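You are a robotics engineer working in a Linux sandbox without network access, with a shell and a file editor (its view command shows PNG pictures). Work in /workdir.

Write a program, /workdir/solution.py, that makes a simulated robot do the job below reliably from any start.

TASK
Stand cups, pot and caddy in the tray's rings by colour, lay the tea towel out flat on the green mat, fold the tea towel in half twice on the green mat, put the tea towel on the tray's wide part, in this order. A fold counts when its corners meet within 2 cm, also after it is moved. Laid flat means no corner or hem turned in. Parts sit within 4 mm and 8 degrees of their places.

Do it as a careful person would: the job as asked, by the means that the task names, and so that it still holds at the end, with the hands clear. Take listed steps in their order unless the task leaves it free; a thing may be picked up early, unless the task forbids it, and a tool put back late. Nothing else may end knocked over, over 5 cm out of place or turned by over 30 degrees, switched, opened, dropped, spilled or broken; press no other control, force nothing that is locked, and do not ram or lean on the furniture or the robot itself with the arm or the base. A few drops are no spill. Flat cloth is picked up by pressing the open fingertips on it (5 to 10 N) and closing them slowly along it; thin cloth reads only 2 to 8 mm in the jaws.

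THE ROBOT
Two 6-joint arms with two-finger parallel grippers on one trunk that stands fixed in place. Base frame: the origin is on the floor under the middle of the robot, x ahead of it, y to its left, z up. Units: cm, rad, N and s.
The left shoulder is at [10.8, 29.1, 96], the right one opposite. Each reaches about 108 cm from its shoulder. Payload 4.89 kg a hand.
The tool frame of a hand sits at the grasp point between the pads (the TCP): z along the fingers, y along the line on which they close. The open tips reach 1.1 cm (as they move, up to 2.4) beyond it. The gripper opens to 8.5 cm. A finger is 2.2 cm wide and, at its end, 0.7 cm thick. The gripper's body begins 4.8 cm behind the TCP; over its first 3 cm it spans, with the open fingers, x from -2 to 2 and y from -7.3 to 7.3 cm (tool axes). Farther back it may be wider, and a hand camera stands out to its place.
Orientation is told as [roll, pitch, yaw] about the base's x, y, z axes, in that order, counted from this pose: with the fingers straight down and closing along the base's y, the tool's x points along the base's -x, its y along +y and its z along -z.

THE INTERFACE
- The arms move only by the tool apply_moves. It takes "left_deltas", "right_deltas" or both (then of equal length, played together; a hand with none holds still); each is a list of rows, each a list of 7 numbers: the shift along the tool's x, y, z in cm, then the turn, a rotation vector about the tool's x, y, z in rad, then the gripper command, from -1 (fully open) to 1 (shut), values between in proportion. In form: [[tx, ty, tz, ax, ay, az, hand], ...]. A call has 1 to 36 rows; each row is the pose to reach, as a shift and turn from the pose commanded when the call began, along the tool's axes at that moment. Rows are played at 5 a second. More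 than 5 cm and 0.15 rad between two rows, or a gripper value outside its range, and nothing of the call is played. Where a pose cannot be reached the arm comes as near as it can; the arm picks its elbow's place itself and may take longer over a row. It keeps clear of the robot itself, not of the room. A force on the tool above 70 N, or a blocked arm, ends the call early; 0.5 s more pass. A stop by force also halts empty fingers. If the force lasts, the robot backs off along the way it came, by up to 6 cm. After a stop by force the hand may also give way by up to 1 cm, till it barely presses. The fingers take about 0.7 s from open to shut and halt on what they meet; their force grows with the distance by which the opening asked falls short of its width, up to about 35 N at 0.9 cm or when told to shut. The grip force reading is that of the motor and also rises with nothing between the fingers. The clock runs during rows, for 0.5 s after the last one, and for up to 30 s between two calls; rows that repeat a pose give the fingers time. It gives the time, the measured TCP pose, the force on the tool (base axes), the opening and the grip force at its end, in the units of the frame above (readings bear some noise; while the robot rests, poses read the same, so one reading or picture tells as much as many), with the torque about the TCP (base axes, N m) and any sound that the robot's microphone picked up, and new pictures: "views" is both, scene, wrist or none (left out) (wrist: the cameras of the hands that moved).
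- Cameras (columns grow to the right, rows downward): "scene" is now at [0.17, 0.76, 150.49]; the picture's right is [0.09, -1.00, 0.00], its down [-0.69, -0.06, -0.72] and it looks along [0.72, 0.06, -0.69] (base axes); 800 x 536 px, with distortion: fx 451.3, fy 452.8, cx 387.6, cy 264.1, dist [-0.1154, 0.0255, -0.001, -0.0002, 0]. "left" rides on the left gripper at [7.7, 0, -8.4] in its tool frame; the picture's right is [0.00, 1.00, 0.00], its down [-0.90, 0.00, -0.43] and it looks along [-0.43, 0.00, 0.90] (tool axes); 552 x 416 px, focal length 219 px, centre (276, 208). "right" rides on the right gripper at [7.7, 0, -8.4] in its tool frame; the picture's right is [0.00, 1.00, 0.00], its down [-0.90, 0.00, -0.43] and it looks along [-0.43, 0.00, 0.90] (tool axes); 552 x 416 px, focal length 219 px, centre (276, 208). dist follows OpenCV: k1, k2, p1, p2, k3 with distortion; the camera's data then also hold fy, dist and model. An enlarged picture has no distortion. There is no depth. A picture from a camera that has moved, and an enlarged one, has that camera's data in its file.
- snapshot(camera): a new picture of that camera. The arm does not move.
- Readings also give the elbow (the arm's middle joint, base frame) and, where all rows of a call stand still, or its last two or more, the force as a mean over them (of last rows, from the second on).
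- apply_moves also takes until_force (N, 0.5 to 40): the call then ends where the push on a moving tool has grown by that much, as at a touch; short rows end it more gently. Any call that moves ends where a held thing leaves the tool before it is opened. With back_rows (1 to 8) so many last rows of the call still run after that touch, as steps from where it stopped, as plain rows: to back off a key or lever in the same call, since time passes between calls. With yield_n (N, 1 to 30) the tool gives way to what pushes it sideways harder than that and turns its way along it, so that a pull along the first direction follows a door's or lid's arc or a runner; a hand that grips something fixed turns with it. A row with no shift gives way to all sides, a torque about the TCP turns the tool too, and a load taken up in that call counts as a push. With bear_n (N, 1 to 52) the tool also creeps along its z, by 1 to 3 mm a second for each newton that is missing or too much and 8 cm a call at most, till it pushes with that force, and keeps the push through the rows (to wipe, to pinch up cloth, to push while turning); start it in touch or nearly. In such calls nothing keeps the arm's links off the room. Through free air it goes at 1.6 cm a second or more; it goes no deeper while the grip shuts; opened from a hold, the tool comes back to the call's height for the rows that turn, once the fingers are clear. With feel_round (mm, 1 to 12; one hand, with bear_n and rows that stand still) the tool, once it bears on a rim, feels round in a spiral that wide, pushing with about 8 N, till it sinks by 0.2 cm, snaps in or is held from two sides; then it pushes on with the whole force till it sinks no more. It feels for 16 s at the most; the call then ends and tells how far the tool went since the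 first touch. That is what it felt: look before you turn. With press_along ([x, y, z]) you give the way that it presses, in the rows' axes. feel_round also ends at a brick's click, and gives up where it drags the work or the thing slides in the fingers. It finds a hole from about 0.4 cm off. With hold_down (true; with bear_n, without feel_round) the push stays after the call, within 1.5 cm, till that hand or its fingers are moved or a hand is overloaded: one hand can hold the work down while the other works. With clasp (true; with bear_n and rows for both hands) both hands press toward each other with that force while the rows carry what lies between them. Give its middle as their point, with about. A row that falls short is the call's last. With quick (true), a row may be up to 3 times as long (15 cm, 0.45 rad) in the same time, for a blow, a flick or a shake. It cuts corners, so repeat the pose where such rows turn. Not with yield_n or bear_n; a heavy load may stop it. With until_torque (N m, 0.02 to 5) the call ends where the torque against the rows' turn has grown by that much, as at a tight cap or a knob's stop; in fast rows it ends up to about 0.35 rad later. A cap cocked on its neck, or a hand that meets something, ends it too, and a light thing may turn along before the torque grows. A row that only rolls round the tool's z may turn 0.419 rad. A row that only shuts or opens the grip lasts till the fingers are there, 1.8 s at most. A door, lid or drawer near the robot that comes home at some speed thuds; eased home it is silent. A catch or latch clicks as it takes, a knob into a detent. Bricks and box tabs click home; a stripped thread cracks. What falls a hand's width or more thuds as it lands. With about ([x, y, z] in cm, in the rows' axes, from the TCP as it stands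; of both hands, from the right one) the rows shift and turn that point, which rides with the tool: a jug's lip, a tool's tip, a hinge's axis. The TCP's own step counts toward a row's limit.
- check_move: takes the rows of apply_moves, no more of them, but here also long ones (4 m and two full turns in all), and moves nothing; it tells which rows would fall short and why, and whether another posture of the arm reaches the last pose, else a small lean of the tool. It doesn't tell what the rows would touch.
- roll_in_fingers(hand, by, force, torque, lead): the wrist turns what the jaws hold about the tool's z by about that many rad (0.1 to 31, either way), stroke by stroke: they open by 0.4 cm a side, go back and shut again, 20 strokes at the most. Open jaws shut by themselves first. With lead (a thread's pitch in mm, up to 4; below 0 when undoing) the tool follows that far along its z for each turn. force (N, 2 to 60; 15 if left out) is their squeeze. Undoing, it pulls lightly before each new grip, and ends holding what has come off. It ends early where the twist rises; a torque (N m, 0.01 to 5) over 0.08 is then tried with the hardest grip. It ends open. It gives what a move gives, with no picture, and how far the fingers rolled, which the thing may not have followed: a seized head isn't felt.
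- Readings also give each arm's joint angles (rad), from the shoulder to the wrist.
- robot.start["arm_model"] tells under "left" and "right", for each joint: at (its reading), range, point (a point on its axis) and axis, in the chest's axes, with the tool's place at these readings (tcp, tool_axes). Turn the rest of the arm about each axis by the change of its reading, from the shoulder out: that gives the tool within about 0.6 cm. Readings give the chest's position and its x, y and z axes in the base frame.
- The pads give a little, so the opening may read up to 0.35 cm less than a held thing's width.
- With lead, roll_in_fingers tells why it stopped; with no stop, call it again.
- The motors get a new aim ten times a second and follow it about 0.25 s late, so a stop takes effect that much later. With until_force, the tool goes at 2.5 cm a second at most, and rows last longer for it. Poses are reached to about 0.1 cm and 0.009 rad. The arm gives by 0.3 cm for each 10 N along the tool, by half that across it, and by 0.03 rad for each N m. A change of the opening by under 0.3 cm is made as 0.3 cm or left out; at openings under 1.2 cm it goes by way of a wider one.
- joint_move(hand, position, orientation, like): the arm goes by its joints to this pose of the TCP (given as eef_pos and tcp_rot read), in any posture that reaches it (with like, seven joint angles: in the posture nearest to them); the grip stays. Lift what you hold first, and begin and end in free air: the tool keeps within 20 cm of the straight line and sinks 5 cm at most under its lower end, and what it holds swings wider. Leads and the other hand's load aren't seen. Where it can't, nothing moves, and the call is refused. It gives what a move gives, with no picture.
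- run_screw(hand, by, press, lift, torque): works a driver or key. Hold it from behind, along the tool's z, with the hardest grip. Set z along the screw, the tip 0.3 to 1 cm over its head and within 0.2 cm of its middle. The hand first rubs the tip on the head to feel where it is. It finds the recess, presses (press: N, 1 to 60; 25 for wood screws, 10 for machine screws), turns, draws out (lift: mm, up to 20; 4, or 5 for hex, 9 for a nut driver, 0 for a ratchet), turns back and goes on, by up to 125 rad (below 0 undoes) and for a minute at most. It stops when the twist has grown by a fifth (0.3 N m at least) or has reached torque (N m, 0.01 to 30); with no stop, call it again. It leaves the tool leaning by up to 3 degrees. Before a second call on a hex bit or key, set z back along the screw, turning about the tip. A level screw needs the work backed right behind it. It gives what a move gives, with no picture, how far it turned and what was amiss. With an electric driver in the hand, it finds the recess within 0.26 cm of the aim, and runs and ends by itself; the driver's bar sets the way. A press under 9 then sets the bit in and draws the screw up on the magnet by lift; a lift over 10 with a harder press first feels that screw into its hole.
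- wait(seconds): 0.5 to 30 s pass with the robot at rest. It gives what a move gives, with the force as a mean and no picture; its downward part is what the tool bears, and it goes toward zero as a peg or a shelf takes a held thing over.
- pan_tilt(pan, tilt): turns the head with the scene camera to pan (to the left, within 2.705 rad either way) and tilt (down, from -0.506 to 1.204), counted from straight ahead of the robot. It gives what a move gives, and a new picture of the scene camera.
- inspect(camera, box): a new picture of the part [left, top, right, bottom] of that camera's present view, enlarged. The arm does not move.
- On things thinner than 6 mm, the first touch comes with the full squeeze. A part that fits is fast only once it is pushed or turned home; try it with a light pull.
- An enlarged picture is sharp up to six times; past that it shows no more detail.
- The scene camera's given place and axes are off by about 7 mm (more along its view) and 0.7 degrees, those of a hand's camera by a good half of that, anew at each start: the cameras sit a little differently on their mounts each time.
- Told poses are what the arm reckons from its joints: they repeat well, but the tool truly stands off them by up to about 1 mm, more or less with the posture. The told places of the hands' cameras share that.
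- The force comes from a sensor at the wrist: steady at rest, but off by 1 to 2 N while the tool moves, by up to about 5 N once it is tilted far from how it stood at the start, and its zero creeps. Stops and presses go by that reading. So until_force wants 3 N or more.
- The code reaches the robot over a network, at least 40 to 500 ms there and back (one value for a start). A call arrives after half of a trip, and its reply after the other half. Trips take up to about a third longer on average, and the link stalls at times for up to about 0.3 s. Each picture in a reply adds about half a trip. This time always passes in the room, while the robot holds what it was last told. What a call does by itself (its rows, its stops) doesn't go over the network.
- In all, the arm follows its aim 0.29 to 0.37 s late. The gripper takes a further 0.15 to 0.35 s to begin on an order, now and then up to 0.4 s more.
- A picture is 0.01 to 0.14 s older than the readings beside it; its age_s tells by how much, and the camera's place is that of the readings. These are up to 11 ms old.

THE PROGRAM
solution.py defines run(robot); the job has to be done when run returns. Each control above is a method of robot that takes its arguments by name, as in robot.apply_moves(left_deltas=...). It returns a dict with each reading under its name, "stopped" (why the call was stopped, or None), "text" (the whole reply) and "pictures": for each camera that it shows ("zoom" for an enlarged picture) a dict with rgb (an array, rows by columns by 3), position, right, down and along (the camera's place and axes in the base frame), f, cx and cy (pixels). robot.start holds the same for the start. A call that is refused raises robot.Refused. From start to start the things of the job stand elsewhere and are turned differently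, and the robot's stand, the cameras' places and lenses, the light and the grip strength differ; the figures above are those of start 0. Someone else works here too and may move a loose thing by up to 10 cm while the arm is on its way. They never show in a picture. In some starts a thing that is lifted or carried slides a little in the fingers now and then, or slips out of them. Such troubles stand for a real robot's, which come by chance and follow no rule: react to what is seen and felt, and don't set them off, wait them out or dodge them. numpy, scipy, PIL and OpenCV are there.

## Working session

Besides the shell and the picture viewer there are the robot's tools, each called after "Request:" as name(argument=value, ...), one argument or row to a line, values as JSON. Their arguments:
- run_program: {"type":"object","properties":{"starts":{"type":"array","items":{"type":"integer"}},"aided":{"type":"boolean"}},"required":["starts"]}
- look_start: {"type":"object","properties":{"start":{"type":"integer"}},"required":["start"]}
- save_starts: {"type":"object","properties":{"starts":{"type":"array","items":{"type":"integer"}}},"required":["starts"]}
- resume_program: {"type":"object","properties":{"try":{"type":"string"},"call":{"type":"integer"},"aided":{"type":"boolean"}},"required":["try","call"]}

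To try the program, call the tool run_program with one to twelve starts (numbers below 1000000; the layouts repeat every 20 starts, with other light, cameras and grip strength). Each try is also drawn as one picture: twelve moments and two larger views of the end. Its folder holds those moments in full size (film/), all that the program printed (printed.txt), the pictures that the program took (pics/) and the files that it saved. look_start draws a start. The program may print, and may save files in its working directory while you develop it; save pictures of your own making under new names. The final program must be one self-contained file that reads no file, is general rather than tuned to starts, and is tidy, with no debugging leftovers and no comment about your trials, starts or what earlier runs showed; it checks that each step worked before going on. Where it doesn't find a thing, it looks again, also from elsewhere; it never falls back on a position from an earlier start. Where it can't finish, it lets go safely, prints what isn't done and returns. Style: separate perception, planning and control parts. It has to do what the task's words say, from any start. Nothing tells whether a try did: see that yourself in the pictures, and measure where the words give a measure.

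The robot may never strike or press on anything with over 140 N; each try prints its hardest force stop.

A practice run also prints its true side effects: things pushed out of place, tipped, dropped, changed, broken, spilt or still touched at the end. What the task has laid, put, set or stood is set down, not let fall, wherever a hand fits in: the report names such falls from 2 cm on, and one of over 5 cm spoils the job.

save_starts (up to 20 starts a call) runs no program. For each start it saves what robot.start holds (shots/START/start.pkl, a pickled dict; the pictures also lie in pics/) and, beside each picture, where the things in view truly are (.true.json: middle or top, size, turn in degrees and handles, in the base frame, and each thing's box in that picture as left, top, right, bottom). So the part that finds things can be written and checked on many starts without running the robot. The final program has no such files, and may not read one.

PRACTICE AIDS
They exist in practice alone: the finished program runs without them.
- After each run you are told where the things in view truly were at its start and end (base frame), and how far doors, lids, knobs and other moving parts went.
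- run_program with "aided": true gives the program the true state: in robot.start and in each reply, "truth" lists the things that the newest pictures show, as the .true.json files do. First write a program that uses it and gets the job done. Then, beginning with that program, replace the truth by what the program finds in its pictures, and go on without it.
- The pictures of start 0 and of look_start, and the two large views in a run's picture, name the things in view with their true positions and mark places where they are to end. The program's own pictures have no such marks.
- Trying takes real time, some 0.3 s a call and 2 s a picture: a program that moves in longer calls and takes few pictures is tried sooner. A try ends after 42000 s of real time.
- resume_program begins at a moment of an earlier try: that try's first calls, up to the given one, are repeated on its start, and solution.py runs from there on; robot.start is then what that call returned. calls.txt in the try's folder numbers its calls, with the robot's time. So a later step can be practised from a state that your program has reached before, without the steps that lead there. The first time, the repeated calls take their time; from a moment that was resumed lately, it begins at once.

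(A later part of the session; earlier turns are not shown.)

```bash
cd /workdir; cat src/00_head.py src/10_geometry.py src/20_camera.py src/22_mat.py src/30_towel.py
```

```text
"""Sets a tea tray: cups, pot and caddy go into their rings, then the tea towel is spread on
the green mat, folded in half twice and laid on the tray's wide part.

Parts: geometry, perception, planning, control, and the job's steps. Units are cm, rad and N,
in the robot's base frame.
"""
import functools
import itertools
import math
from dataclasses import dataclass, replace

import cv2
import numpy as np
from scipy import ndimage, optimize
from scipy.spatial.transform import Rotation



# ======================================================================================
# Geometry
# ======================================================================================

UP = np.array([0.0, 0.0, 1.0])
TOOL_DOWN = np.diag([-1.0, 1.0, -1.0])


def unit(vector):
    vector = np.asarray(vector, float)
    return vector / max(np.linalg.norm(vector), 1e-9)


def distance(a, b):
    return float(np.linalg.norm(np.asarray(a, float) - np.asarray(b, float)))


def heading(angle):
    return np.array([math.cos(angle), math.sin(angle)])


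def angle_of(vector):
    return math.atan2(vector[1], vector[0])


def left_of(vector):
    return np.array([-vector[1], vector[0]])


def wrap(angle):
    return (angle + math.pi) % (2 * math.pi) - math.pi


def at_height(xy, z):
    """Points of the plane (any leading shape) as 3D points at height z."""
    xy = np.asarray(xy, float)[..., :2]
    return np.concatenate([xy, np.broadcast_to(z, xy.shape[:-1])[..., None]], axis=-1)


def turn(rotation_vector):
    return Rotation.from_rotvec(rotation_vector).as_matrix()


@dataclass
class Pose:
    """A hand's pose: fingers down, turned by yaw, then leaned the way `lean` points and by
    as many rad as it is long. The jaws close across the yaw's heading; the camera sits behind."""
    position: np.ndarray
    yaw: float = 0.0
    lean: np.ndarray = (0.0, 0.0)

    def __post_init__(self):
        self.position, self.lean = np.array(self.position, float), np.array(self.lean, float)
        self.axes = turn(at_height(-left_of(self.lean), 0.0)) @ turn(self.yaw * UP) @ TOOL_DOWN

    @classmethod
    def placing(cls, tool_point, place, yaw, lean):
        """The pose that puts a point given in tool axes at a place."""
        return cls(place - cls(np.zeros(3), yaw, lean).axes @ tool_point, yaw, lean)

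    @classmethod
    def from_readings(cls, position, roll_pitch_yaw, yaw_near):
        axes = Rotation.from_euler("xyz", roll_pitch_yaw).as_matrix() @ TOOL_DOWN
        lean = unit(axes[:2, 2]) * math.acos(min(1.0, -axes[2, 2]))
        upright = turn(at_height(left_of(lean), 0.0)) @ axes
        return cls(position, yaw_near + wrap(angle_of(-upright[:, 0]) - yaw_near), lean)

    def place_of(self, tool_points):
        return self.position + np.asarray(tool_points, float) @ self.axes.T

    def shifted(self, shift):
        return Pose(self.position + shift, self.yaw, self.lean)

    def raised_to(self, z):
        return Pose(at_height(self.position, z), self.yaw, self.lean)

    def toward(self, other, share):
        return Pose(self.position + share * (other.position - self.position),
                    self.yaw + share * (other.yaw - self.yaw),
                    self.lean + share * (other.lean - self.lean))

    def turn_to(self, other):
        """An upper bound on the angle turned on the way to another pose."""
        return abs(other.yaw - self.yaw) + distance(other.lean, self.lean)


@dataclass
class Rectangle:
    centre: np.ndarray
    along: np.ndarray
    length: float
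    width: float

    @classmethod
    def around(cls, points):
        """The smallest rectangle round the points; `along` follows its longer side."""
        centre, (first, second), degrees = cv2.minAreaRect(np.float32(points))
        along = heading(math.radians(degrees))
        if first < second:
            first, second, along = second, first, left_of(along)
        return cls(np.array(centre), along, first, second)

    def point(self, along, across):
        """The point at these shares (-1 to 1) of the half length and half width."""
        return (self.centre + along * self.length / 2 * self.along
                + across * self.width / 2 * left_of(self.along))

    def corners(self, grown=0.0):
        return np.array([self.point(a, b) + grown * (a * self.along + b * left_of(self.along))
                         for a, b in ((-1, -1), (1, -1), (1, 1), (-1, 1))])

    def margin(self, points):
        """How far inside the outline each point lies; negative outside."""
        offset = np.asarray(points, float)[..., :2] - self.centre
        return np.minimum(self.length / 2 - np.abs(offset @ self.along),
                          self.width / 2 - np.abs(offset @ left_of(self.along)))


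# ======================================================================================
# Perception: cameras
# ======================================================================================

FULLY_OPEN = 8.5


class View:
    """One picture with its camera's pose and lens; for a hand camera, the jaws' opening too."""

    def __init__(self, picture, mount=np.zeros(6), white=np.ones(3), opening=None):
        told_axes = np.array([picture["right"], picture["down"], picture["along"]], float).T
        self.axes = told_axes @ turn(mount[3:])
        self.position = np.array(picture["position"], float) + told_axes @ mount[:3]
        self.focal = np.array([picture["f"], picture.get("fy", picture["f"])], float)
        self.centre = np.array([picture["cx"], picture["cy"]], float) - 0.5
        self.distortion = np.array(picture.get("dist", np.zeros(5)), float)
        self.raw, self.white, self.opening = picture["rgb"], white, opening

    def rgb(self):
        """The picture without the camera's colour cast."""
        return np.float32(self.raw / self.white)

    def project(self, points):
        """Pixels of the points, and whether each is in the picture and clear of the hand."""
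        local = (np.asarray(points, float) - self.position) @ self.axes
        flat = local[..., :2] / np.maximum(local[..., 2:], 1e-3)
        x, y = flat[..., 0], flat[..., 1]
        seen = (local[..., 2] > 0) & (x * x + y * y < 2.5)
        if self.opening is not None:
            seen &= ~self.behind_hand(x, y)
        if self.distortion.any():
            k1, k2, p1, p2, k3 = self.distortion
            r2 = np.minimum(x * x + y * y, 2.5)
            radial = 1 + r2 * (k1 + r2 * (k2 + r2 * k3))
            flat = np.stack([x * radial + 2 * p1 * x * y + p2 * (r2 + 2 * x * x),
                             y * radial + p1 * (r2 + 2 * y * y) + 2 * p2 * x * y], axis=-1)
        pixels = flat * self.focal + self.centre
        seen &= ((pixels >= 0) & (pixels <= np.array(self.raw.shape[1::-1]) - 1)).all(axis=-1)
        return pixels, seen

    def behind_hand(self, x, y):
        """Whether the hand that carries this camera hides these directions of view."""
        gap = 0.087 * self.opening / 2 - 0.05
        outer = gap + 0.2 + 1.2 * np.maximum(y - 0.12, 0) + 2.0 * np.maximum(y - 0.3, 0)
        return (y > 0.68) | ((y > 0.12) & (np.abs(x) > gap) & (np.abs(x) < outer))

    def sample(self, image, points):
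        """Values of an image of this view at the points, and which of them are seen."""
        pixels, seen = self.project(points)
        listed = np.float32(pixels).reshape(-1, 2)
        padded = np.resize(listed, (-(-len(listed) // 1024), 1024, 2))
        values = cv2.remap(image, padded, None, cv2.INTER_LINEAR)
        values = values.reshape(-1, *image.shape[2:])[:len(listed)]
        return values.reshape(seen.shape + image.shape[2:]), seen


class TopView:
    """A rectangular piece of a level plane as if seen from straight above."""

    def __init__(self, view, low, high, z, cell):
        self.low, self.cell = np.asarray(low, float), cell
        shape = np.ceil((np.asarray(high) - self.low) / cell).astype(int)
        self.grid = self.place(np.moveaxis(np.indices(shape), 0, -1))
        self.rgb, self.seen = view.sample(view.rgb, at_height(self.grid, z))

    def place(self, index):
        return self.low + np.asarray(index) * self.cell

    def lookup(self, image, points):
        """Values of an image on this grid at the nearest cells; zero beyond its border."""
        index = np.rint((np.asarray(points)[..., :2] - self.low) / self.cell).astype(int)
        inside = ((index >= 0) & (index < image.shape[:2])).all(axis=-1)
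        index = index * inside[..., None]
        return image[index[..., 0], index[..., 1]] * inside


def chroma(rgb):
    """Log ratios green to red and blue to green: colour apart from brightness."""
    logs = np.log(np.maximum(rgb, 0) + 6.0)
    return logs[..., 1] - logs[..., 0], logs[..., 2] - logs[..., 1]


def is_green(rgb):
    over_red, blue_over = chroma(rgb)
    return (over_red > 0.1) & (blue_over < 0.02)


def is_blue(rgb):
    over_red, blue_over = chroma(rgb)
    return (blue_over > 0.2) & (over_red > 0.1)


def is_red(rgb):
    over_red, blue_over = chroma(rgb)
    return (over_red < -0.55) & (blue_over > -0.45)


def is_white(rgb):
    over_red, blue_over = chroma(rgb)
    return (np.abs(over_red + 0.03) < 0.13) & (np.abs(blue_over + 0.02) < 0.15)


def is_wood(rgb):
    over_red, blue_over = chroma(rgb)
    return (np.abs(over_red + 0.25) < 0.2) & (np.abs(blue_over + 0.5) < 0.25)


def white_of(colours):
    """A camera's colour cast, from colours of which the brighter ones are truly white."""
    colours = np.float32(colours).reshape(-1, 3)
    unclipped = colours[colours.max(axis=1) < 245]
    colours = unclipped if len(unclipped) > 20 else colours
    bright = colours[colours.min(axis=1) >= np.percentile(colours.min(axis=1), 85)]
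    return np.median(bright / np.maximum(bright.mean(axis=1, keepdims=True), 1), axis=0)


def disc(radius):
    size = 2 * int(round(radius)) + 1
    return cv2.getStructuringElement(cv2.MORPH_ELLIPSE, (size, size))


def opened(mask, radius):
    return cv2.morphologyEx(np.uint8(mask), cv2.MORPH_OPEN, disc(radius)) > 0


def closed(mask, radius):
    return cv2.morphologyEx(np.uint8(mask), cv2.MORPH_CLOSE, disc(radius)) > 0


def heaviest_patch(mask, weight=None):
    """The connected part of a mask with the most cells, or with the most weight."""
    labels, count = ndimage.label(mask)
    if count == 0:
        return mask
    sums = np.bincount(labels.ravel(), (mask if weight is None else weight & mask).ravel())
    return (labels == np.argmax(sums)) & mask


# ======================================================================================
# Perception: the mat, which also serves to calibrate the hand cameras
# ======================================================================================

WORKSPACE = (np.array([30.0, -75.0]), np.array([125.0, 75.0]))
MAT_SIZE = np.array([54.0, 52.0])


def guess_table_height(first, second):
    """The height at which two views agree best about where the green mat lies."""
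    def agreement(z):
        tops = [TopView(view, *WORKSPACE, z, 1.0) for view in (first, second)]
        both = tops[0].seen & tops[1].seen
        a, b = (is_green(top.rgb) & both for top in tops)
        return (a & b).sum() / ((a | b).sum() + 100)

    heights = np.arange(55.0, 92.0, 0.5)
    scores = [agreement(z) for z in heights]
    return float(heights[np.argmax(scores)]) if max(scores) > 0.5 else None


def find_mat(view, z):
    """The mat's outline, or None. `along` is the side that runs to the robot's left."""
    top = TopView(view, *WORKSPACE, z, 0.4)
    patch = heaviest_patch(opened(closed(is_green(top.rgb) & top.seen, 1), 10))
    if patch.sum() * top.cell ** 2 < 1200:
        return None
    rough = Rectangle.around(top.grid[opened(patch, 25) if opened(patch, 25).any() else patch])
    along = max((rough.along, left_of(rough.along)), key=lambda axis: abs(axis[1]))
    axes = np.array([along, left_of(along)]) * np.sign(along[1])
    local = top.grid[patch] @ axes.T
    ends = []
    for axis in (0, 1):
        lanes = np.rint(local[:, 1 - axis]).astype(int)
        labels, names = lanes - lanes.min() + 1, np.unique(lanes - lanes.min() + 1)
        ends.append([np.median(extreme(local[:, axis], labels, names))
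                     for extreme in (ndimage.minimum, ndimage.maximum)])
    ends = np.array(ends)
    return Rectangle(ends.mean(axis=1) @ axes, axes[0], *(ends[:, 1] - ends[:, 0] + top.cell))


def mat_border(mat, step=0.7):
    """Points along the mat's four sides, with their outward normals and side numbers."""
    points, normals, sides = [], [], []
    corners = mat.corners()
    for side, (start, end) in enumerate(zip(corners, np.roll(corners, -1, axis=0))):
        shares = np.arange(2.0, distance(start, end) - 2.0, step) / distance(start, end)
        points += list(start + shares[:, None] * (end - start))
        normals += [-left_of(unit(end - start))] * len(shares)
        sides += [side] * len(shares)
    return np.array(points), np.array(normals), np.array(sides)


def table_white(views, mat, z):
    """A camera's colour cast, from the white table top round the mat."""
    points, normals, _ = mat_border(mat)
    beside = at_height([points + offset * normals for offset in (1.5, 2.0, 2.5)], z)
    samples = [view.sample(view.raw, beside) for view in views]
    colours = np.float32(np.concatenate([values[seen] for values, seen in samples]))
    colours = colours[(colours.max(axis=1) < 245) & (colours.min(axis=1) > 70)]
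    if len(colours) < 30:
        return white_of(views[0].raw)
    return np.median(colours / colours.mean(axis=1, keepdims=True), axis=0)


def mat_edge_pixels(view, mat, z, reach):
    """Pixels where a view shows the step from mat to table, with their side numbers."""
    points, normals, sides = mat_border(mat)
    offsets = np.arange(-reach - 0.6, reach + 0.6, 0.05)
    lines = points[:, None] + offsets[:, None] * normals[:, None]
    colours, seen = view.sample(view.rgb, at_height(lines, z))
    rise = ndimage.gaussian_filter1d(colours[..., 0], 2.0, axis=1, order=1)
    peak = np.argmax(rise[:, 12:-12], axis=1) + 12
    rows = np.arange(len(points))
    inner, outer = colours[rows, peak - 12], colours[rows, peak + 12]
    good = (seen.all(axis=1) & is_green(inner) & ~is_green(outer)
            & (outer[:, 0] > 1.4 * inner[:, 0]))
    near_peak = np.abs(np.arange(len(offsets)) - peak[:, None]) <= 8
    weights = np.maximum(rise - 0.3 * rise[rows, peak, None], 0) * near_peak + 1e-9
    found = points + normals * (weights @ offsets / weights.sum(axis=1))[:, None]
    return view.project(at_height(found[good], z))[0], sides[good]


def calibrate_mount(pictures, white, opening, mat, z):
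    """How a camera truly sits, from its pictures of the mat's edges.

    Returns its shift and turn, the mat's outline (refined if there are several pictures), and
    the typical misfit in pixels. How far blur shifts the edges is fitted along with them.
    """
    doubt = 2.0 if len(pictures) > 1 else 1e-3
    spread = np.array([0.5] * 3 + [0.008] * 3 + [0.2, doubt, doubt, 0.02 * doubt])

    def outline_after(change):
        return Rectangle(mat.centre + change[7:9], heading(angle_of(mat.along) + change[9]),
                         *MAT_SIZE)

    def misfits(change, edges):
        corners, parts = at_height(outline_after(change).corners(), z), []
        for picture, (pixels, sides) in zip(pictures, edges):
            view = View(picture, change[:6])
            lines = np.cross(corners - view.position, np.roll(corners, -1, 0) - view.position)
            lines = lines @ view.axes
            lines /= np.linalg.norm(lines[:, :2], axis=1, keepdims=True)
            parts.append((at_height(pixels - view.centre, view.focal[0]) * lines[sides]).sum(axis=1))
        return np.concatenate(parts) - change[6]

    change = np.zeros(len(spread))
    for reach, scale in ((4.0, 2.0), (1.5, 0.7), (0.5, 0.3)):
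        edges = [mat_edge_pixels(View(picture, change[:6], white, opening), outline_after(change),
                                 z, reach) for picture in pictures]
        change = optimize.least_squares(lambda c: np.r_[misfits(c, edges), 0.3 * c / spread],
                                        change, loss="soft_l1", f_scale=scale, x_scale=spread).x
    rest = np.abs(misfits(change, edges))
    return change[:6], outline_after(change), np.median(rest) if len(rest) > 80 else math.inf


# ======================================================================================
# Perception: the towel
# ======================================================================================

TOWEL_LENGTH, TOWEL_WIDTH = 43.5, 29.0
TOWEL_AREA = TOWEL_LENGTH * TOWEL_WIDTH
STRIPE_PITCH, STRIPE_WIDTH = 4.83, 1.2


def thin_blue(rgb, seen, cell):
    """Which cells of a top view are blue and too narrow for anything but a stripe."""
    blue = is_blue(rgb) & seen
    return blue & ~opened(blue, 2.0 / cell)


def stripe_spots(view, low, high, z, spacing=2.0):
    """Places at height z in a region where the towel's blue stripes are seen."""
    top = TopView(view, low, high, z, 0.25)
    stripes = thin_blue(top.rgb, top.seen, top.cell)
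    spots = top.grid[stripes & heaviest_patch(closed(stripes, 12), stripes)]
    return spacing * np.unique(np.rint(spots / spacing), axis=0)


def stripes_end(spots, outward):
    """Where the stripes of a heap end on one side, and the way that they run there."""
    near_end = spots[spots @ outward > (spots @ outward).max() - 5.0]
    gaps = (near_end[:, None] - near_end).reshape(-1, 2)
    gaps = gaps[np.linalg.norm(gaps, axis=1) < 3.0]
    way = np.linalg.eigh(gaps.T @ gaps + 0.1 * len(gaps) * np.outer(outward, outward))[1][:, 1]
    way = way * np.sign(way @ outward)
    last = near_end[near_end @ way > (near_end @ way).max() - 3.0] @ left_of(way)
    return (near_end @ way).max() * way + (last.min() + last.max()) / 2 * left_of(way), way


@dataclass(eq=False)
class Tip:
    """A point of the towel's outline that juts out, with the directions of its two edges.

    likeness (0 to 1) tells how much it looks like one of the towel's own corners; then
    `along` follows the long hem.
    """
    place: np.ndarray
    along: np.ndarray
    across: np.ndarray
    likeness: float


class TowelView:
    """The towel's outline and stripes, as one view shows them on a plain, level ground."""

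    CELL = 0.15

    def __init__(self, view, ground, z, has_ground_colour):
        corners = ground.corners(2.0)
        self.top = top = TopView(view, corners.min(axis=0), corners.max(axis=0), z + 0.15, self.CELL)
        rgb = cv2.GaussianBlur(top.rgb, (0, 0), 0.8)
        within = (ground.margin(top.grid) > 0.35) & top.seen
        self.stripes = thin_blue(rgb, within, self.CELL)
        self.bare = has_ground_colour(rgb) & within
        if self.bare.any():
            tints = np.stack(chroma(rgb), axis=-1)
            usual = np.median(tints[self.bare], axis=0)
            self.bare &= tints @ usual > usual @ usual / 2
        cloth = heaviest_patch(opened(within & ~self.bare, 2), self.stripes)
        self.outline = self.trace_outline(cloth) if (cloth & self.stripes).any() else np.zeros((0, 2))
        cloth = np.zeros(cloth.shape, np.uint8)
        if len(self.outline):
            self.outline = self.sharpened(self.outline, view, z + 0.15)
            cv2.fillPoly(cloth, [np.int32(np.rint((self.outline - top.low) / self.CELL))[:, ::-1]], 1)
        self.area = cloth.sum() * self.CELL ** 2
        self.is_open = self.area > 0.75 * TOWEL_AREA
        self.depth = (ndimage.distance_transform_edt(cloth)
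                      - ndimage.distance_transform_edt(1 - cloth)) * self.CELL

    def trace_outline(self, cloth, step=0.2):
        """Evenly spaced points round the cloth, counterclockwise."""
        contours = cv2.findContours(np.uint8(cloth), cv2.RETR_EXTERNAL, cv2.CHAIN_APPROX_NONE)[0]
        points = self.top.place(max(contours, key=len)[::-1, 0, ::-1])
        points = ndimage.gaussian_filter1d(points, 1.0, axis=0, mode="wrap")
        if cv2.contourArea(np.float32(points), oriented=True) < 0:
            points = points[::-1]
        travelled = np.r_[0, np.cumsum(np.linalg.norm(np.diff(points, axis=0), axis=1))]
        stations = np.arange(0, travelled[-1], step)
        return np.stack([np.interp(stations, travelled, axis) for axis in points.T], axis=1)

    @staticmethod
    def sharpened(outline, view, z):
        """The outline, moved sideways to where the picture changes most steeply."""
        tangents = ndimage.gaussian_filter1d(outline, 2.0, axis=0, order=1, mode="wrap")
        normals = tangents[:, ::-1] * (1, -1) / (np.linalg.norm(tangents, axis=1)[:, None] + 1e-9)
        offsets = np.arange(-0.9, 0.61, 0.05)
        colours = view.sample(view.rgb, at_height(
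            outline[:, None] + offsets[:, None] * normals[:, None], z))[0]
        steepness = np.linalg.norm(ndimage.gaussian_filter1d(colours, 1.5, axis=1, order=1), axis=2)
        shifts = offsets[np.argmax(steepness * (np.abs(offsets + 0.1) < 0.45), axis=1)]
        return outline + ndimage.median_filter(shifts, 7, mode="wrap")[:, None] * normals

    def rectangle(self):
        """The rectangle that fits the outline best, and how far the two are apart at most."""
        def shaped(values):
            return Rectangle(values[:2], heading(values[2]), *values[3:])

        rough = Rectangle.around(self.outline)
        best = shaped(optimize.least_squares(
            lambda values: shaped(values).margin(self.outline),
            [*rough.centre, angle_of(rough.along), rough.length, rough.width],
            loss="soft_l1", f_scale=0.2).x)
        gaps = np.linalg.norm(best.corners()[:, None] - self.outline, axis=2).min(axis=1)
        return best, max(np.abs(best.margin(self.outline)).max(), gaps.max())

    def stripe_normals(self):
        """The direction across each stripe as a complex number of twice its angle; else zero."""
        dx, dy = np.gradient(ndimage.gaussian_filter(np.float32(self.stripes), 2.0))
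        doubled = ndimage.gaussian_filter((dx + 1j * dy) ** 2, 4.0)
        return self.stripes * doubled / (np.abs(doubled) + 1e-9)

    def striped_share(self, start, end):
        """The share of a line beside which stripes run along it, as they do by an open long hem."""
        across = left_of(unit(end - start))
        normals = self.top.lookup(self.stripe_normals, np.linspace(start, end, 24)[2:-2, None]
                                  + np.arange(-5.5, 5.6, 0.3)[:, None] * across)
        return ((normals / complex(*across) ** 2).real > 0.8).any(axis=1).mean()

    def tips(self):
        """The outline's jutting points."""
        ahead, behind = (np.roll(self.outline, shift, axis=0) - self.outline for shift in (-10, 10))
        angles = (np.arctan2(*behind.T[::-1]) - np.arctan2(*ahead.T[::-1])) % (2 * math.pi)
        sharpest = (angles == ndimage.minimum_filter1d(angles, 15, mode="wrap")) & (angles < 2.35)
        return [self.tip_at(index) for index in np.flatnonzero(sharpest)]

    def tip_at(self, index):
        """The tip at a point of the outline, read as the kind of corner that it resembles most."""
        sides = [self.outline.take(index + way * np.arange(3, 19), axis=0, mode="wrap")
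                 for way in (1, -1)]
        lines = [(side.mean(axis=0), unit(side[8:].mean(axis=0) - side[:8].mean(axis=0)))
                 for side in sides]
        (a, first), (b, second) = lines
        crossing = a + first * np.linalg.lstsq(np.c_[first, -second], b - a, rcond=None)[0][0]
        place = crossing if distance(crossing, self.outline[index]) < 0.8 else self.outline[index]
        bend = max(np.abs((side - middle) @ left_of(way)).max()
                   for side, (middle, way) in zip(sides, lines))
        squareness = math.exp(-(first @ second / 0.45) ** 2 - (bend / 0.5) ** 2)
        squareness *= self.top.lookup(self.bare, place - 0.7 * unit(first + second))
        return max((Tip(place, along, across, squareness * self.match(place, along, across, blue_hem))
                    for along, across in ((first, second), (second, first))
                    for blue_hem in (True, False)), key=lambda tip: tip.likeness)

    def match(self, corner, along, across, blue_hem):
        """How well (0 to 1) the stripes next to a point are those at a corner of the towel."""
        def blue_at(depths):
            runs = np.linspace(0.6, 3.6, 11)[:, None, None]
            return self.top.lookup(self.stripes, corner + runs * along + depths[:, None] * across)

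        white_width = STRIPE_PITCH - STRIPE_WIDTH
        stripe = (0.0 if blue_hem else white_width) + STRIPE_WIDTH * np.array([0.15, 0.5, 0.85])
        gap = (STRIPE_WIDTH if blue_hem else 0.0) + np.linspace(0.5, white_width - 0.7, 6)
        return float(blue_at(stripe).any(axis=1).mean() * (1 - blue_at(gap).mean()) ** 4)
```

```bash
cd /workdir; cat src/44_pinches.py src/46_tracks.py src/60_rig.py src/62_cloth.py
```

```text
# ======================================================================================
# Planning: where to pinch the towel
# ======================================================================================

AHEAD, LEFTWARD = np.array([1.0, 0.0]), np.array([0.0, 1.0])
SIDE = {"left": 1, "right": -1}
TRAIL = {hand: unit([0.35, side]) for hand, side in SIDE.items()}  # from a hand to the tail it lays
PINCH_OPENINGS = {1: 3.5, 2: 6.0, 4: 8.0}  # by layers: only a high ridge takes the lower ones along


@dataclass
class Pinch:
    """Open fingertips set down at a spot; the ridge that they raise has the hand's yaw."""
    arm: Arm
    spot: np.ndarray
    ridge: np.ndarray
    opening: float
    pose: Pose

    def at(self, xy, z, turned=0.0, lean=(0.0, 0.0)):
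        """The pose that has the shut fingertips at another place."""
        return self.arm.placing(SHUT_TIP, at_height(xy, z), self.pose.yaw + turned, np.array(lean))


def turn_between(first, second):
    return wrap(angle_of(second) - angle_of(first))


def plan_pinch(arm, spot, ridge, z, opening, later_ridge=None):
    """The handiest way to set both fingertips down astride a ridge, or None; and its cost.

    The hand leans only about its closing line. With a later ridge, it may face either way,
    and has room to be turned to that.
    """
    half_turns = (0,) if later_ridge is None else (0, -1, 1, -2, 2)
    turned = 0.0 if later_ridge is None else turn_between(ridge, later_ridge)
    best = (None, math.inf)
    for half_turn, lean in itertools.product(half_turns, np.arange(-0.7, 0.71, 0.05)):
        yaw = angle_of(ridge) + half_turn * math.pi
        cost = 2 * lean ** 2 + 0.3 * (half_turn % 2) + 0.03 * abs(yaw)
        if cost < best[1] and abs(yaw + turned) < arm.roll_limit - 0.7:
            tips = at_height(spot, z + FINGER_HALF_WIDTH * abs(math.sin(lean)))
            pose = Pose.placing(tip_reach(opening) * UP, tips, yaw, lean * heading(yaw))
            if arm.reaches(pose) and arm.reaches(pose.shifted(4.0 * UP)):
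                best = (Pinch(arm, spot, ridge, opening, pose), cost)
    return best


def spot_near(towel, tip, ridge, opening, spare):
    """The place next to a tip at which both fingertips come down well within the cloth."""
    spots = tip.place + square_of_shifts(7.0, 0.2)[:, :2]
    spots = np.vstack([spots[towel.top.lookup(towel.depth, spots) > 0], tip.place])
    pads = np.array([a * FINGER_HALF_WIDTH * ridge + b * opening / 2 * left_of(ridge)
                     for a in (-1, 1) for b in (-1, 1)])
    depths = towel.top.lookup(towel.depth, spots[:, None] + pads).min(axis=1)
    return spots[np.argmin(np.linalg.norm(spots - tip.place, axis=1)
                           + 4.0 * spare * np.maximum(spare - depths, 0))]


class Misses:
    """Where the towel was tried in vain; there the next pinch goes further in, and wider."""

    def __init__(self):
        self.places = []

    def count(self, place):
        return sum(distance(place, other) < 6.0 for other in self.places)


def plan_tip_pinch(arm, towel, tip, ridge, z, misses, later_ridge):
    """A pinch at a tip, and its cost. If the arm can't reach it otherwise, it is set askew."""
    count = min(misses.count(tip.place), 3)
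    opening = PINCH_OPENINGS[1] + 0.7 * count
    for skew in (0.0, 0.3, -0.3, 0.6, -0.6):
        skewed = heading(angle_of(ridge) + skew)
        spot = spot_near(towel, tip, skewed, opening, 0.75 + 0.4 * count)
        pinch, cost = plan_pinch(arm, spot, skewed, z, opening, later_ridge)
        if pinch:
            return pinch, cost + abs(skew)
    return None, math.inf


def plan_spread(arms, towel, z, misses):
    """Pinches at the two tips that are likeliest to be the ends of a long hem, or None; and the
    way in which to lay the towel out, which is such that the hem leads and doesn't fold back."""
    best = (0.0, None, None)
    for pair in itertools.permutations(towel.tips(), 2):
        span, line = distance(pair[0].place, pair[1].place), unit(pair[0].place - pair[1].place)
        may_be_hem = span < TOWEL_LENGTH + 2
        if span < TOWEL_WIDTH + 1 or line[1] < 0.3 or (towel.is_open and not may_be_hem):
            continue
        corners = [tip for hand, tip in zip(HANDS, pair) if -SIDE[hand] * tip.along @ line > 0.92]
        as_hem = (may_be_hem * (1 + 2 * sum(tip.likeness for tip in corners))
                  * towel.striped_share(pair[0].place, pair[1].place) ** 2)
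        merit = (math.prod((0.4 + tip.likeness) * 0.6 ** misses.count(tip.place) for tip in pair)
                 * (0.5 + as_hem) * min(span / TOWEL_LENGTH, 1.05) ** 4)
        pinches = {}
        for hand, tip in zip(HANDS, pair):
            pinches[hand], cost = plan_tip_pinch(arms[hand], towel, tip, -SIDE[hand] * line, z,
                                                 misses, -SIDE[hand] * LEFTWARD)
            merit *= math.exp(-0.5 * cost)
        if merit > best[0]:
            body_is_near = sum(tip.likeness * tip.across @ left_of(line) for tip in corners) > 0.5
            best = (merit, pinches, AHEAD if body_is_near else -AHEAD)
    return best[1:]


def plan_lift(arms, towel, z, misses):
    """A hand and its pinch at the tip that is likeliest to be a corner, or None."""
    best = (0.0, None)
    for tip, hand in itertools.product(towel.tips(), HANDS):
        pinch, cost = plan_tip_pinch(arms[hand], towel, tip, unit(tip.along + tip.across), z,
                                     misses, TRAIL[hand])
        merit = ((0.3 + tip.likeness) * distance(tip.place, towel.outline.mean(axis=0))
                 * 0.5 ** misses.count(tip.place) * math.exp(-cost))
        if merit > best[0]:
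            best = (merit, (hand, pinch))
    return best[1]


def plan_fetch(arm, spots, obstacles, misses):
    """A pinch on a heap that is known by its stripes: at its left end, else where there is room."""
    heap = Rectangle.around(spots)
    end, outward = stripes_end(spots, heap.along * np.sign(heap.along[1]))
    places = [end - inset * outward for inset in (2.6, 4.0)]
    places += sorted(spots[::max(len(spots) // 40, 1)], key=lambda spot: distance(spot, end))
    for spot in places[min(misses.count(end), 1):]:
        opening = PINCH_OPENINGS[1] + 1.2 * min(misses.count(spot), 3)
        z = obstacles.tray.ground_at(spot)
        pinch, _ = plan_pinch(arm, spot, -outward, z, opening, TRAIL["left"])
        if pinch and misses.count(spot) < 4 and obstacles.leave_room_for(pinch):
            return pinch
    return None


def plan_slide(arms, towel, way, goal_x, least, z):
    """First and last poses of hands that press near the towel's leading corners and slide
    them the given way, to goal_x but at least so far."""
    inside = towel.top.grid[towel.depth > 2.7]
    spots = {hand: inside[np.argmax(inside @ (way + SIDE[hand] * LEFTWARD))] for hand in HANDS}
    if spots["left"][1] - spots["right"][1] < 20:
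        raise Trouble("the towel offers no two corners to slide it by")
    wanted = np.array([(goal_x - spot[0]) * way[0] - 2.7 for spot in spots.values()])
    shifts = np.clip(wanted.mean(), least, 12.0) + np.clip(wanted - wanted.mean(), -2.0, 2.0)
    slides = {}
    for (hand, spot), shift in zip(spots.items(), shifts):
        ends = at_height([spot, spot + shift * way], 0.0)
        farther = ends[np.argmax(ends[:, 0])]
        pinch, _ = plan_pinch(arms[hand], farther[:2], AHEAD, z, PINCH_OPENINGS[1])
        if pinch is None:
            raise Trouble("the towel's far side is out of reach")
        slides[hand] = [pinch.pose.shifted(end - farther) for end in ends]
    return slides


def plan_crease(arms, middle, way, length, z, layers):
    """Pinches near both ends of a crease that is to be, or None. `way` points to the left hand's."""
    pinches = {}
    for hand in HANDS:
        ridge = -SIDE[hand] * way if abs(way[1]) > 0.7 else way * np.sign(way[0])
        spot = middle + SIDE[hand] * (length / 2 - 1.6 - 0.2 * layers) * way
        pinches[hand], _ = plan_pinch(arms[hand], spot, ridge, z, PINCH_OPENINGS[layers])
    return pinches if all(pinches.values()) else None


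# ======================================================================================
# Planning: the paths that lay, fold and drag the towel
# ======================================================================================

@dataclass
class Hold:
    """Two pinches that are carried as one. A bearing is that from the right one to the left."""
    pinches: dict

    def __post_init__(self):
        left, right = (self.pinches[hand].spot for hand in HANDS)
        self.middle, self.bearing = (left + right) / 2, angle_of(left - right)
        self.span = distance(left, right)

    def paths(self, stations):
        """Each hand's poses at stations of middle, z, bearing and, if given, lean."""
        return {hand: [pinch.at(middle + SIDE[hand] * self.span / 2 * heading(bearing), z,
                                wrap(bearing - self.bearing), *lean)
                       for middle, z, bearing, *lean in stations]
                for hand, pinch in self.pinches.items()}

    def lifting(self, middle, bearing, table_z, height):
        """Stations that lift the cloth clear and then bring it over another place."""
        return [(self.middle + gone * (middle - self.middle), table_z + risen * height,
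                 self.bearing + gone * wrap(bearing - self.bearing))
                for gone, risen in ((0.0, 0.3), (0.1, 0.8), (0.5, 1.0), (1.0, 1.0))]


def laying_track(hang, travel, last_height):
    """(Distance gone, height) of a hand that lays hanging cloth out behind itself.

    The tail starts well clear and meets the table at a shallow angle, so that it isn't turned
    under. At the end the cloth is dragged a little, which smooths it.
    """
    return [(0.0, hang + 2.8), (9.0, hang - 1.6),
            (min(0.85 * hang + 6.0, travel - 4.0), 0.2 * hang + 1.0),
            (travel - 2.0, last_height + 1.0), (travel, last_height)]


def rounded(corners):
    """A smooth path along a polygon."""
    points = np.array(corners, float)
    for _ in range(3):
        cuts = np.minimum(0.25, 6.0 / np.linalg.norm(np.diff(points, axis=0), axis=1))[:, None]
        steps = np.diff(points, axis=0) * cuts
        inner = np.stack([points[:-1] + steps, points[1:] - steps], axis=1).reshape(-1, 2)
        points = np.vstack([points[:1], inner[1:-1], points[-1:]])
    return points


def trailing_headings(path, first, length=4.0):
    """The headings along a path of something that is towed and starts with the first."""
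    headings = [first]
    for step in np.diff(path, axis=0):
        askew = wrap(angle_of(step) - headings[-1])
        headings.append(headings[-1] + askew * (1 - math.exp(-np.linalg.norm(step) / length)))
    return headings


def way_into(tray):
    """The direction in which to enter the wide part, over one of its short sides."""
    along = tray.wide_part.along
    return along * np.sign(along @ (AHEAD + LEFTWARD))


def towing_track(tray, start, first_heading, lead):
    """(Place, z, heading) of a hand that tows the folded towel low over the table and the rim.

    It ends as far beyond the wide part's middle as the hand leads the towel's middle. Hanging
    freely, the layers would shift against each other.
    """
    way, middle = way_into(tray), tray.wide_part.centre
    run_up = middle - (Tray.HALF + 11.0) * way
    swing = 2.0 * unit(run_up - start) @ left_of(way) * left_of(way)  # the tail cuts the corner
    corners = rounded([start, run_up + swing, middle + lead * way])
    gone = np.r_[0, np.cumsum(np.linalg.norm(np.diff(corners, axis=0), axis=1))]
    stations = np.linspace(0, gone[-1], int(gone[-1] / 2.2) + 2)
    path = np.stack([np.interp(stations, gone, axis) for axis in corners.T], axis=1)
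    past_rim = stations - (gone[-1] - lead - Tray.HALF)
    heights = np.interp(past_rim, (-14.0, -5.0, 3.0, Tray.HALF + lead), (3.0, 6.3, 6.3, 1.7))
    return list(zip(path, tray.table_z + heights, trailing_headings(path, first_heading)))


# ======================================================================================
# Control: arms, grippers and cameras
# ======================================================================================

BRISK, STEADY, GENTLE = 4.8, 3.0, 1.0
PARKED = {"left": Pose([48.0, 62.0, 104.0]), "right": Pose([50.0, -50.0, 104.0])}


class Rig:
    """The robot, commanded in poses of the base frame. Paces are in cm a row."""

    def __init__(self, robot):
        self.robot, self.reply = robot, robot.start
        self.arms = {hand: Arm(robot.start, hand) for hand in HANDS}
        self.asked = {hand: min(FULLY_OPEN, self.opening(hand)) for hand in HANDS}
        self.lenses = dict(robot.start["pictures"])
        self.mounts = {camera: np.zeros(6) for camera in self.lenses}
        self.whites = {camera: white_of(picture["rgb"]) for camera, picture in self.lenses.items()}

    def call(self, control, **arguments):
        try:
            return getattr(self.robot, control)(**arguments)
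        except self.robot.Refused as refusal:
            raise Trouble(f"{control} was refused ({refusal})") from None

    def pose(self, hand):
        return Pose.from_readings(self.reply[hand + "_eef_pos"], self.reply[hand + "_tcp_rot"],
                                  self.arms[hand].rough_yaw(self.reply[hand + "_joint angles"]))

    def opening(self, hand):
        return self.reply[hand + "_width"]

    def force(self, hand):
        return np.array(self.reply[hand + "_ft_force"], float)

    def tip(self, hand):
        return self.pose(hand).place_of(tip_reach(self.opening(hand)) * UP)

    @staticmethod
    def row(base, pose, opening):
        return [*map(float, (pose.position - base.position) @ base.axes),
                *map(float, Rotation.from_matrix(base.axes.T @ pose.axes).as_rotvec()),
                float(1 - 2 * opening / FULLY_OPEN)]

    def play(self, rows, **options):
        """Plays rows of poses, in as many calls as it takes; tells whether they all ran."""
        while any(rows.values()):
            bases = {hand: self.pose(hand) for hand in rows}
            count = min(len(list(itertools.takewhile(lambda pose: bases[hand].turn_to(pose) < 2.4,
                                                     rows[hand][:36]))) for hand in rows)
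            deltas = {hand + "_deltas": [self.row(bases[hand], pose, self.asked[hand])
                                         for pose in poses[:count]] for hand, poses in rows.items()}
            self.reply = self.call("apply_moves", **deltas, **options)
            if self.reply["stopped"]:
                return False
            for hand, poses in rows.items():
                if distance(self.pose(hand).position, poses[count - 1].position) > 1.5:
                    raise Trouble(f"the {hand} arm fell short of a pose")
            rows = {hand: poses[count:] for hand, poses in rows.items()}
        return True

    def move(self, paths, pace=BRISK):
        """Moves one hand or both together along lists of poses."""
        paths = {hand: [self.pose(hand), *map(self.arms[hand].eased, path)]
                 for hand, path in paths.items()}
        if paths and not self.play(path_rows(paths, pace)):
            raise Trouble(self.reply["stopped"])

    def go(self, hand, *poses, pace=BRISK):
        self.move({hand: poses}, pace)

    def go_until_touch(self, hand, *poses, pace, force=4.0):
        """Moves along poses; tells whether the hand met something on the way."""
        return not self.play(path_rows({hand: [self.pose(hand), *poses]}, pace), until_force=force)

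    def feel_for_hole(self, hand):
        """Presses what the hand holds down and feels round until it sinks."""
        pose = self.pose(hand)
        self.play({hand: [pose] * 2}, bear_n=8.0, feel_round=5.0,
                  press_along=[*map(float, -UP @ pose.axes)])

    def preset(self, hands, opening):
        """Asks for an opening that the jaws take during the next move."""
        self.asked.update({hand: opening for hand in hands})

    def grip(self, hands, opening):
        """Sets the opening of the hands' jaws and waits for them."""
        self.preset(hands, opening)
        self.play({hand: [self.pose(hand)] for hand in hands})

    def sweep_jaws(self, hands, opening, press, lead):
        """Shuts the jaws, or opens them from shut, slowly and with their tips pressing down.

        With a lead other than zero, only the finger on that side moves over the ground.
        """
        count, deltas = round(max(opening, *map(self.asked.get, hands)) / 0.45) - 1, {}
        for hand in hands:
            base, wide = self.pose(hand), max(opening, self.asked[hand])
            steps = [wide, wide, *np.linspace(wide, 1.3, count), 0.0, 0.0][::-1 if opening else 1]
            deltas[hand + "_deltas"] = [
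                self.row(base, base.shifted(at_height(lead, 0.0) * (step - steps[0]) / 2), step)
                for step in steps]
        self.reply = self.call("apply_moves", **deltas, bear_n=press)
        self.preset(hands, opening)

    def rise(self, hands, z, pace=STEADY):
        """Lifts the hands that are lower than z straight up to that height."""
        poses = {hand: self.pose(hand) for hand in hands}
        self.move({hand: [pose.raised_to(z)] for hand, pose in poses.items()
                   if pose.position[2] < z - 1}, pace)

    def park(self, hands):
        self.move({hand: [PARKED[hand]] for hand in hands})

    def turn_head(self, pan, tilt):
        self.reply = self.call("pan_tilt", pan=pan, tilt=tilt)
        self.lenses["scene"] = self.reply["pictures"]["scene"]

    def picture(self, camera, framing=None):
        """A new picture; enlarged round the points of framing, if they are given."""
        if framing is None:
            return self.call("snapshot", camera=camera)["pictures"][camera]
        lens = self.lenses[camera]
        if camera in HANDS:
            pose = self.pose(camera)
            axes = zip(("right", "down", "along"), CAMERA_AXES @ pose.axes.T)
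            lens = dict(lens, position=pose.place_of(CAMERA_PLACE), **dict(axes))
        pixels = View(lens, self.mounts[camera]).project(framing)[0]
        size = np.array(lens["rgb"].shape[1::-1])
        half = size / 2 * np.clip((np.ptp(pixels, axis=0) / size).max(), 0.17, 0.98)
        middle = np.clip((pixels.min(axis=0) + pixels.max(axis=0)) / 2, half, size - half)
        box = [int(round(value)) for value in (*(middle - half), *(middle + half))]
        return self.call("inspect", camera=camera, box=box)["pictures"]["zoom"]

    def look(self, camera, framing=None):
        return View(self.picture(camera, framing), self.mounts[camera], self.whites[camera],
                    self.opening(camera) if camera in HANDS else None)


# ======================================================================================
# Control: pinching, stretching, sliding and letting go of cloth
# ======================================================================================

PINCH_PRESS, SLIDE_PRESS, SPREAD_PRESS = 8.0, 5.0, 4.0


def set_fingertips_down(rig, poses, clear_z):
    """Brings the hands by way of a clear height to just above the poses."""
    rig.rise(poses, clear_z, BRISK)
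    rig.move({hand: [pose.raised_to(clear_z), pose.shifted(3.5 * UP)]
              for hand, pose in poses.items()})
    rig.move({hand: [pose.shifted(0.4 * UP)] for hand, pose in poses.items()}, GENTLE)


def take_cloth(rig, pinches, clear_z, lead=(0.0, 0.0)):
    """Presses the open fingertips on the cloth, shuts them and checks that they hold it."""
    for hand, pinch in pinches.items():
        rig.preset([hand], pinch.opening)
    set_fingertips_down(rig, {hand: pinch.pose for hand, pinch in pinches.items()}, clear_z)
    rig.sweep_jaws(pinches, 0.0, PINCH_PRESS, lead)
    if not all(holds_cloth(rig, hand) for hand in pinches):
        raise Trouble("the fingers did not catch the towel")


def holds_cloth(rig, hand):
    return rig.asked[hand] == 0.0 and rig.opening(hand) > 0.12


def carry_cloth(rig, paths, pace):
    rig.move(paths, pace)
    if not all(holds_cloth(rig, hand) for hand in paths):
        raise Trouble("the towel slipped out of the fingers")


def pull_taut(rig):
    """Moves the hands apart along y until the cloth between them is taut; returns its span."""
    def span():
        return rig.tip("left")[1] - rig.tip("right")[1]

    shift = at_height(LEFTWARD * max(math.hypot(TOWEL_LENGTH, TOWEL_WIDTH) - span(), 0.0) / 2, 0.0)
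    paths = {hand: [rig.pose(hand), rig.pose(hand).shifted(SIDE[hand] * shift)] for hand in HANDS}
    rig.play(path_rows(paths, 0.3), until_force=3.0)
    if not all(holds_cloth(rig, hand) for hand in HANDS):
        raise Trouble("the towel slipped out of the fingers")
    return span()


def slide_cloth(rig, slides, clear_z):
    """Presses the open fingertips on the cloth at the first poses and slides it to the last."""
    rig.preset(slides, PINCH_OPENINGS[1])
    set_fingertips_down(rig, {hand: first for hand, (first, _) in slides.items()}, clear_z)
    rows = path_rows({hand: [first.shifted(0.4 * UP), last.shifted(0.4 * UP)]
                      for hand, (first, last) in slides.items()}, GENTLE)
    rig.play({hand: [rig.pose(hand)] * 3 + poses for hand, poses in rows.items()}, bear_n=SLIDE_PRESS)
    rig.rise(slides, clear_z)


def release_cloth(rig, hands, clear_z):
    """Opens the jaws and draws the fingers back along themselves, then up."""
    rig.grip(hands, 2.8)
    rig.move({hand: [pose.shifted(-5.0 * pose.axes[:, 2])]
              for hand in hands for pose in [rig.pose(hand)]}, 2.0)
    rig.rise(hands, clear_z, BRISK)
```

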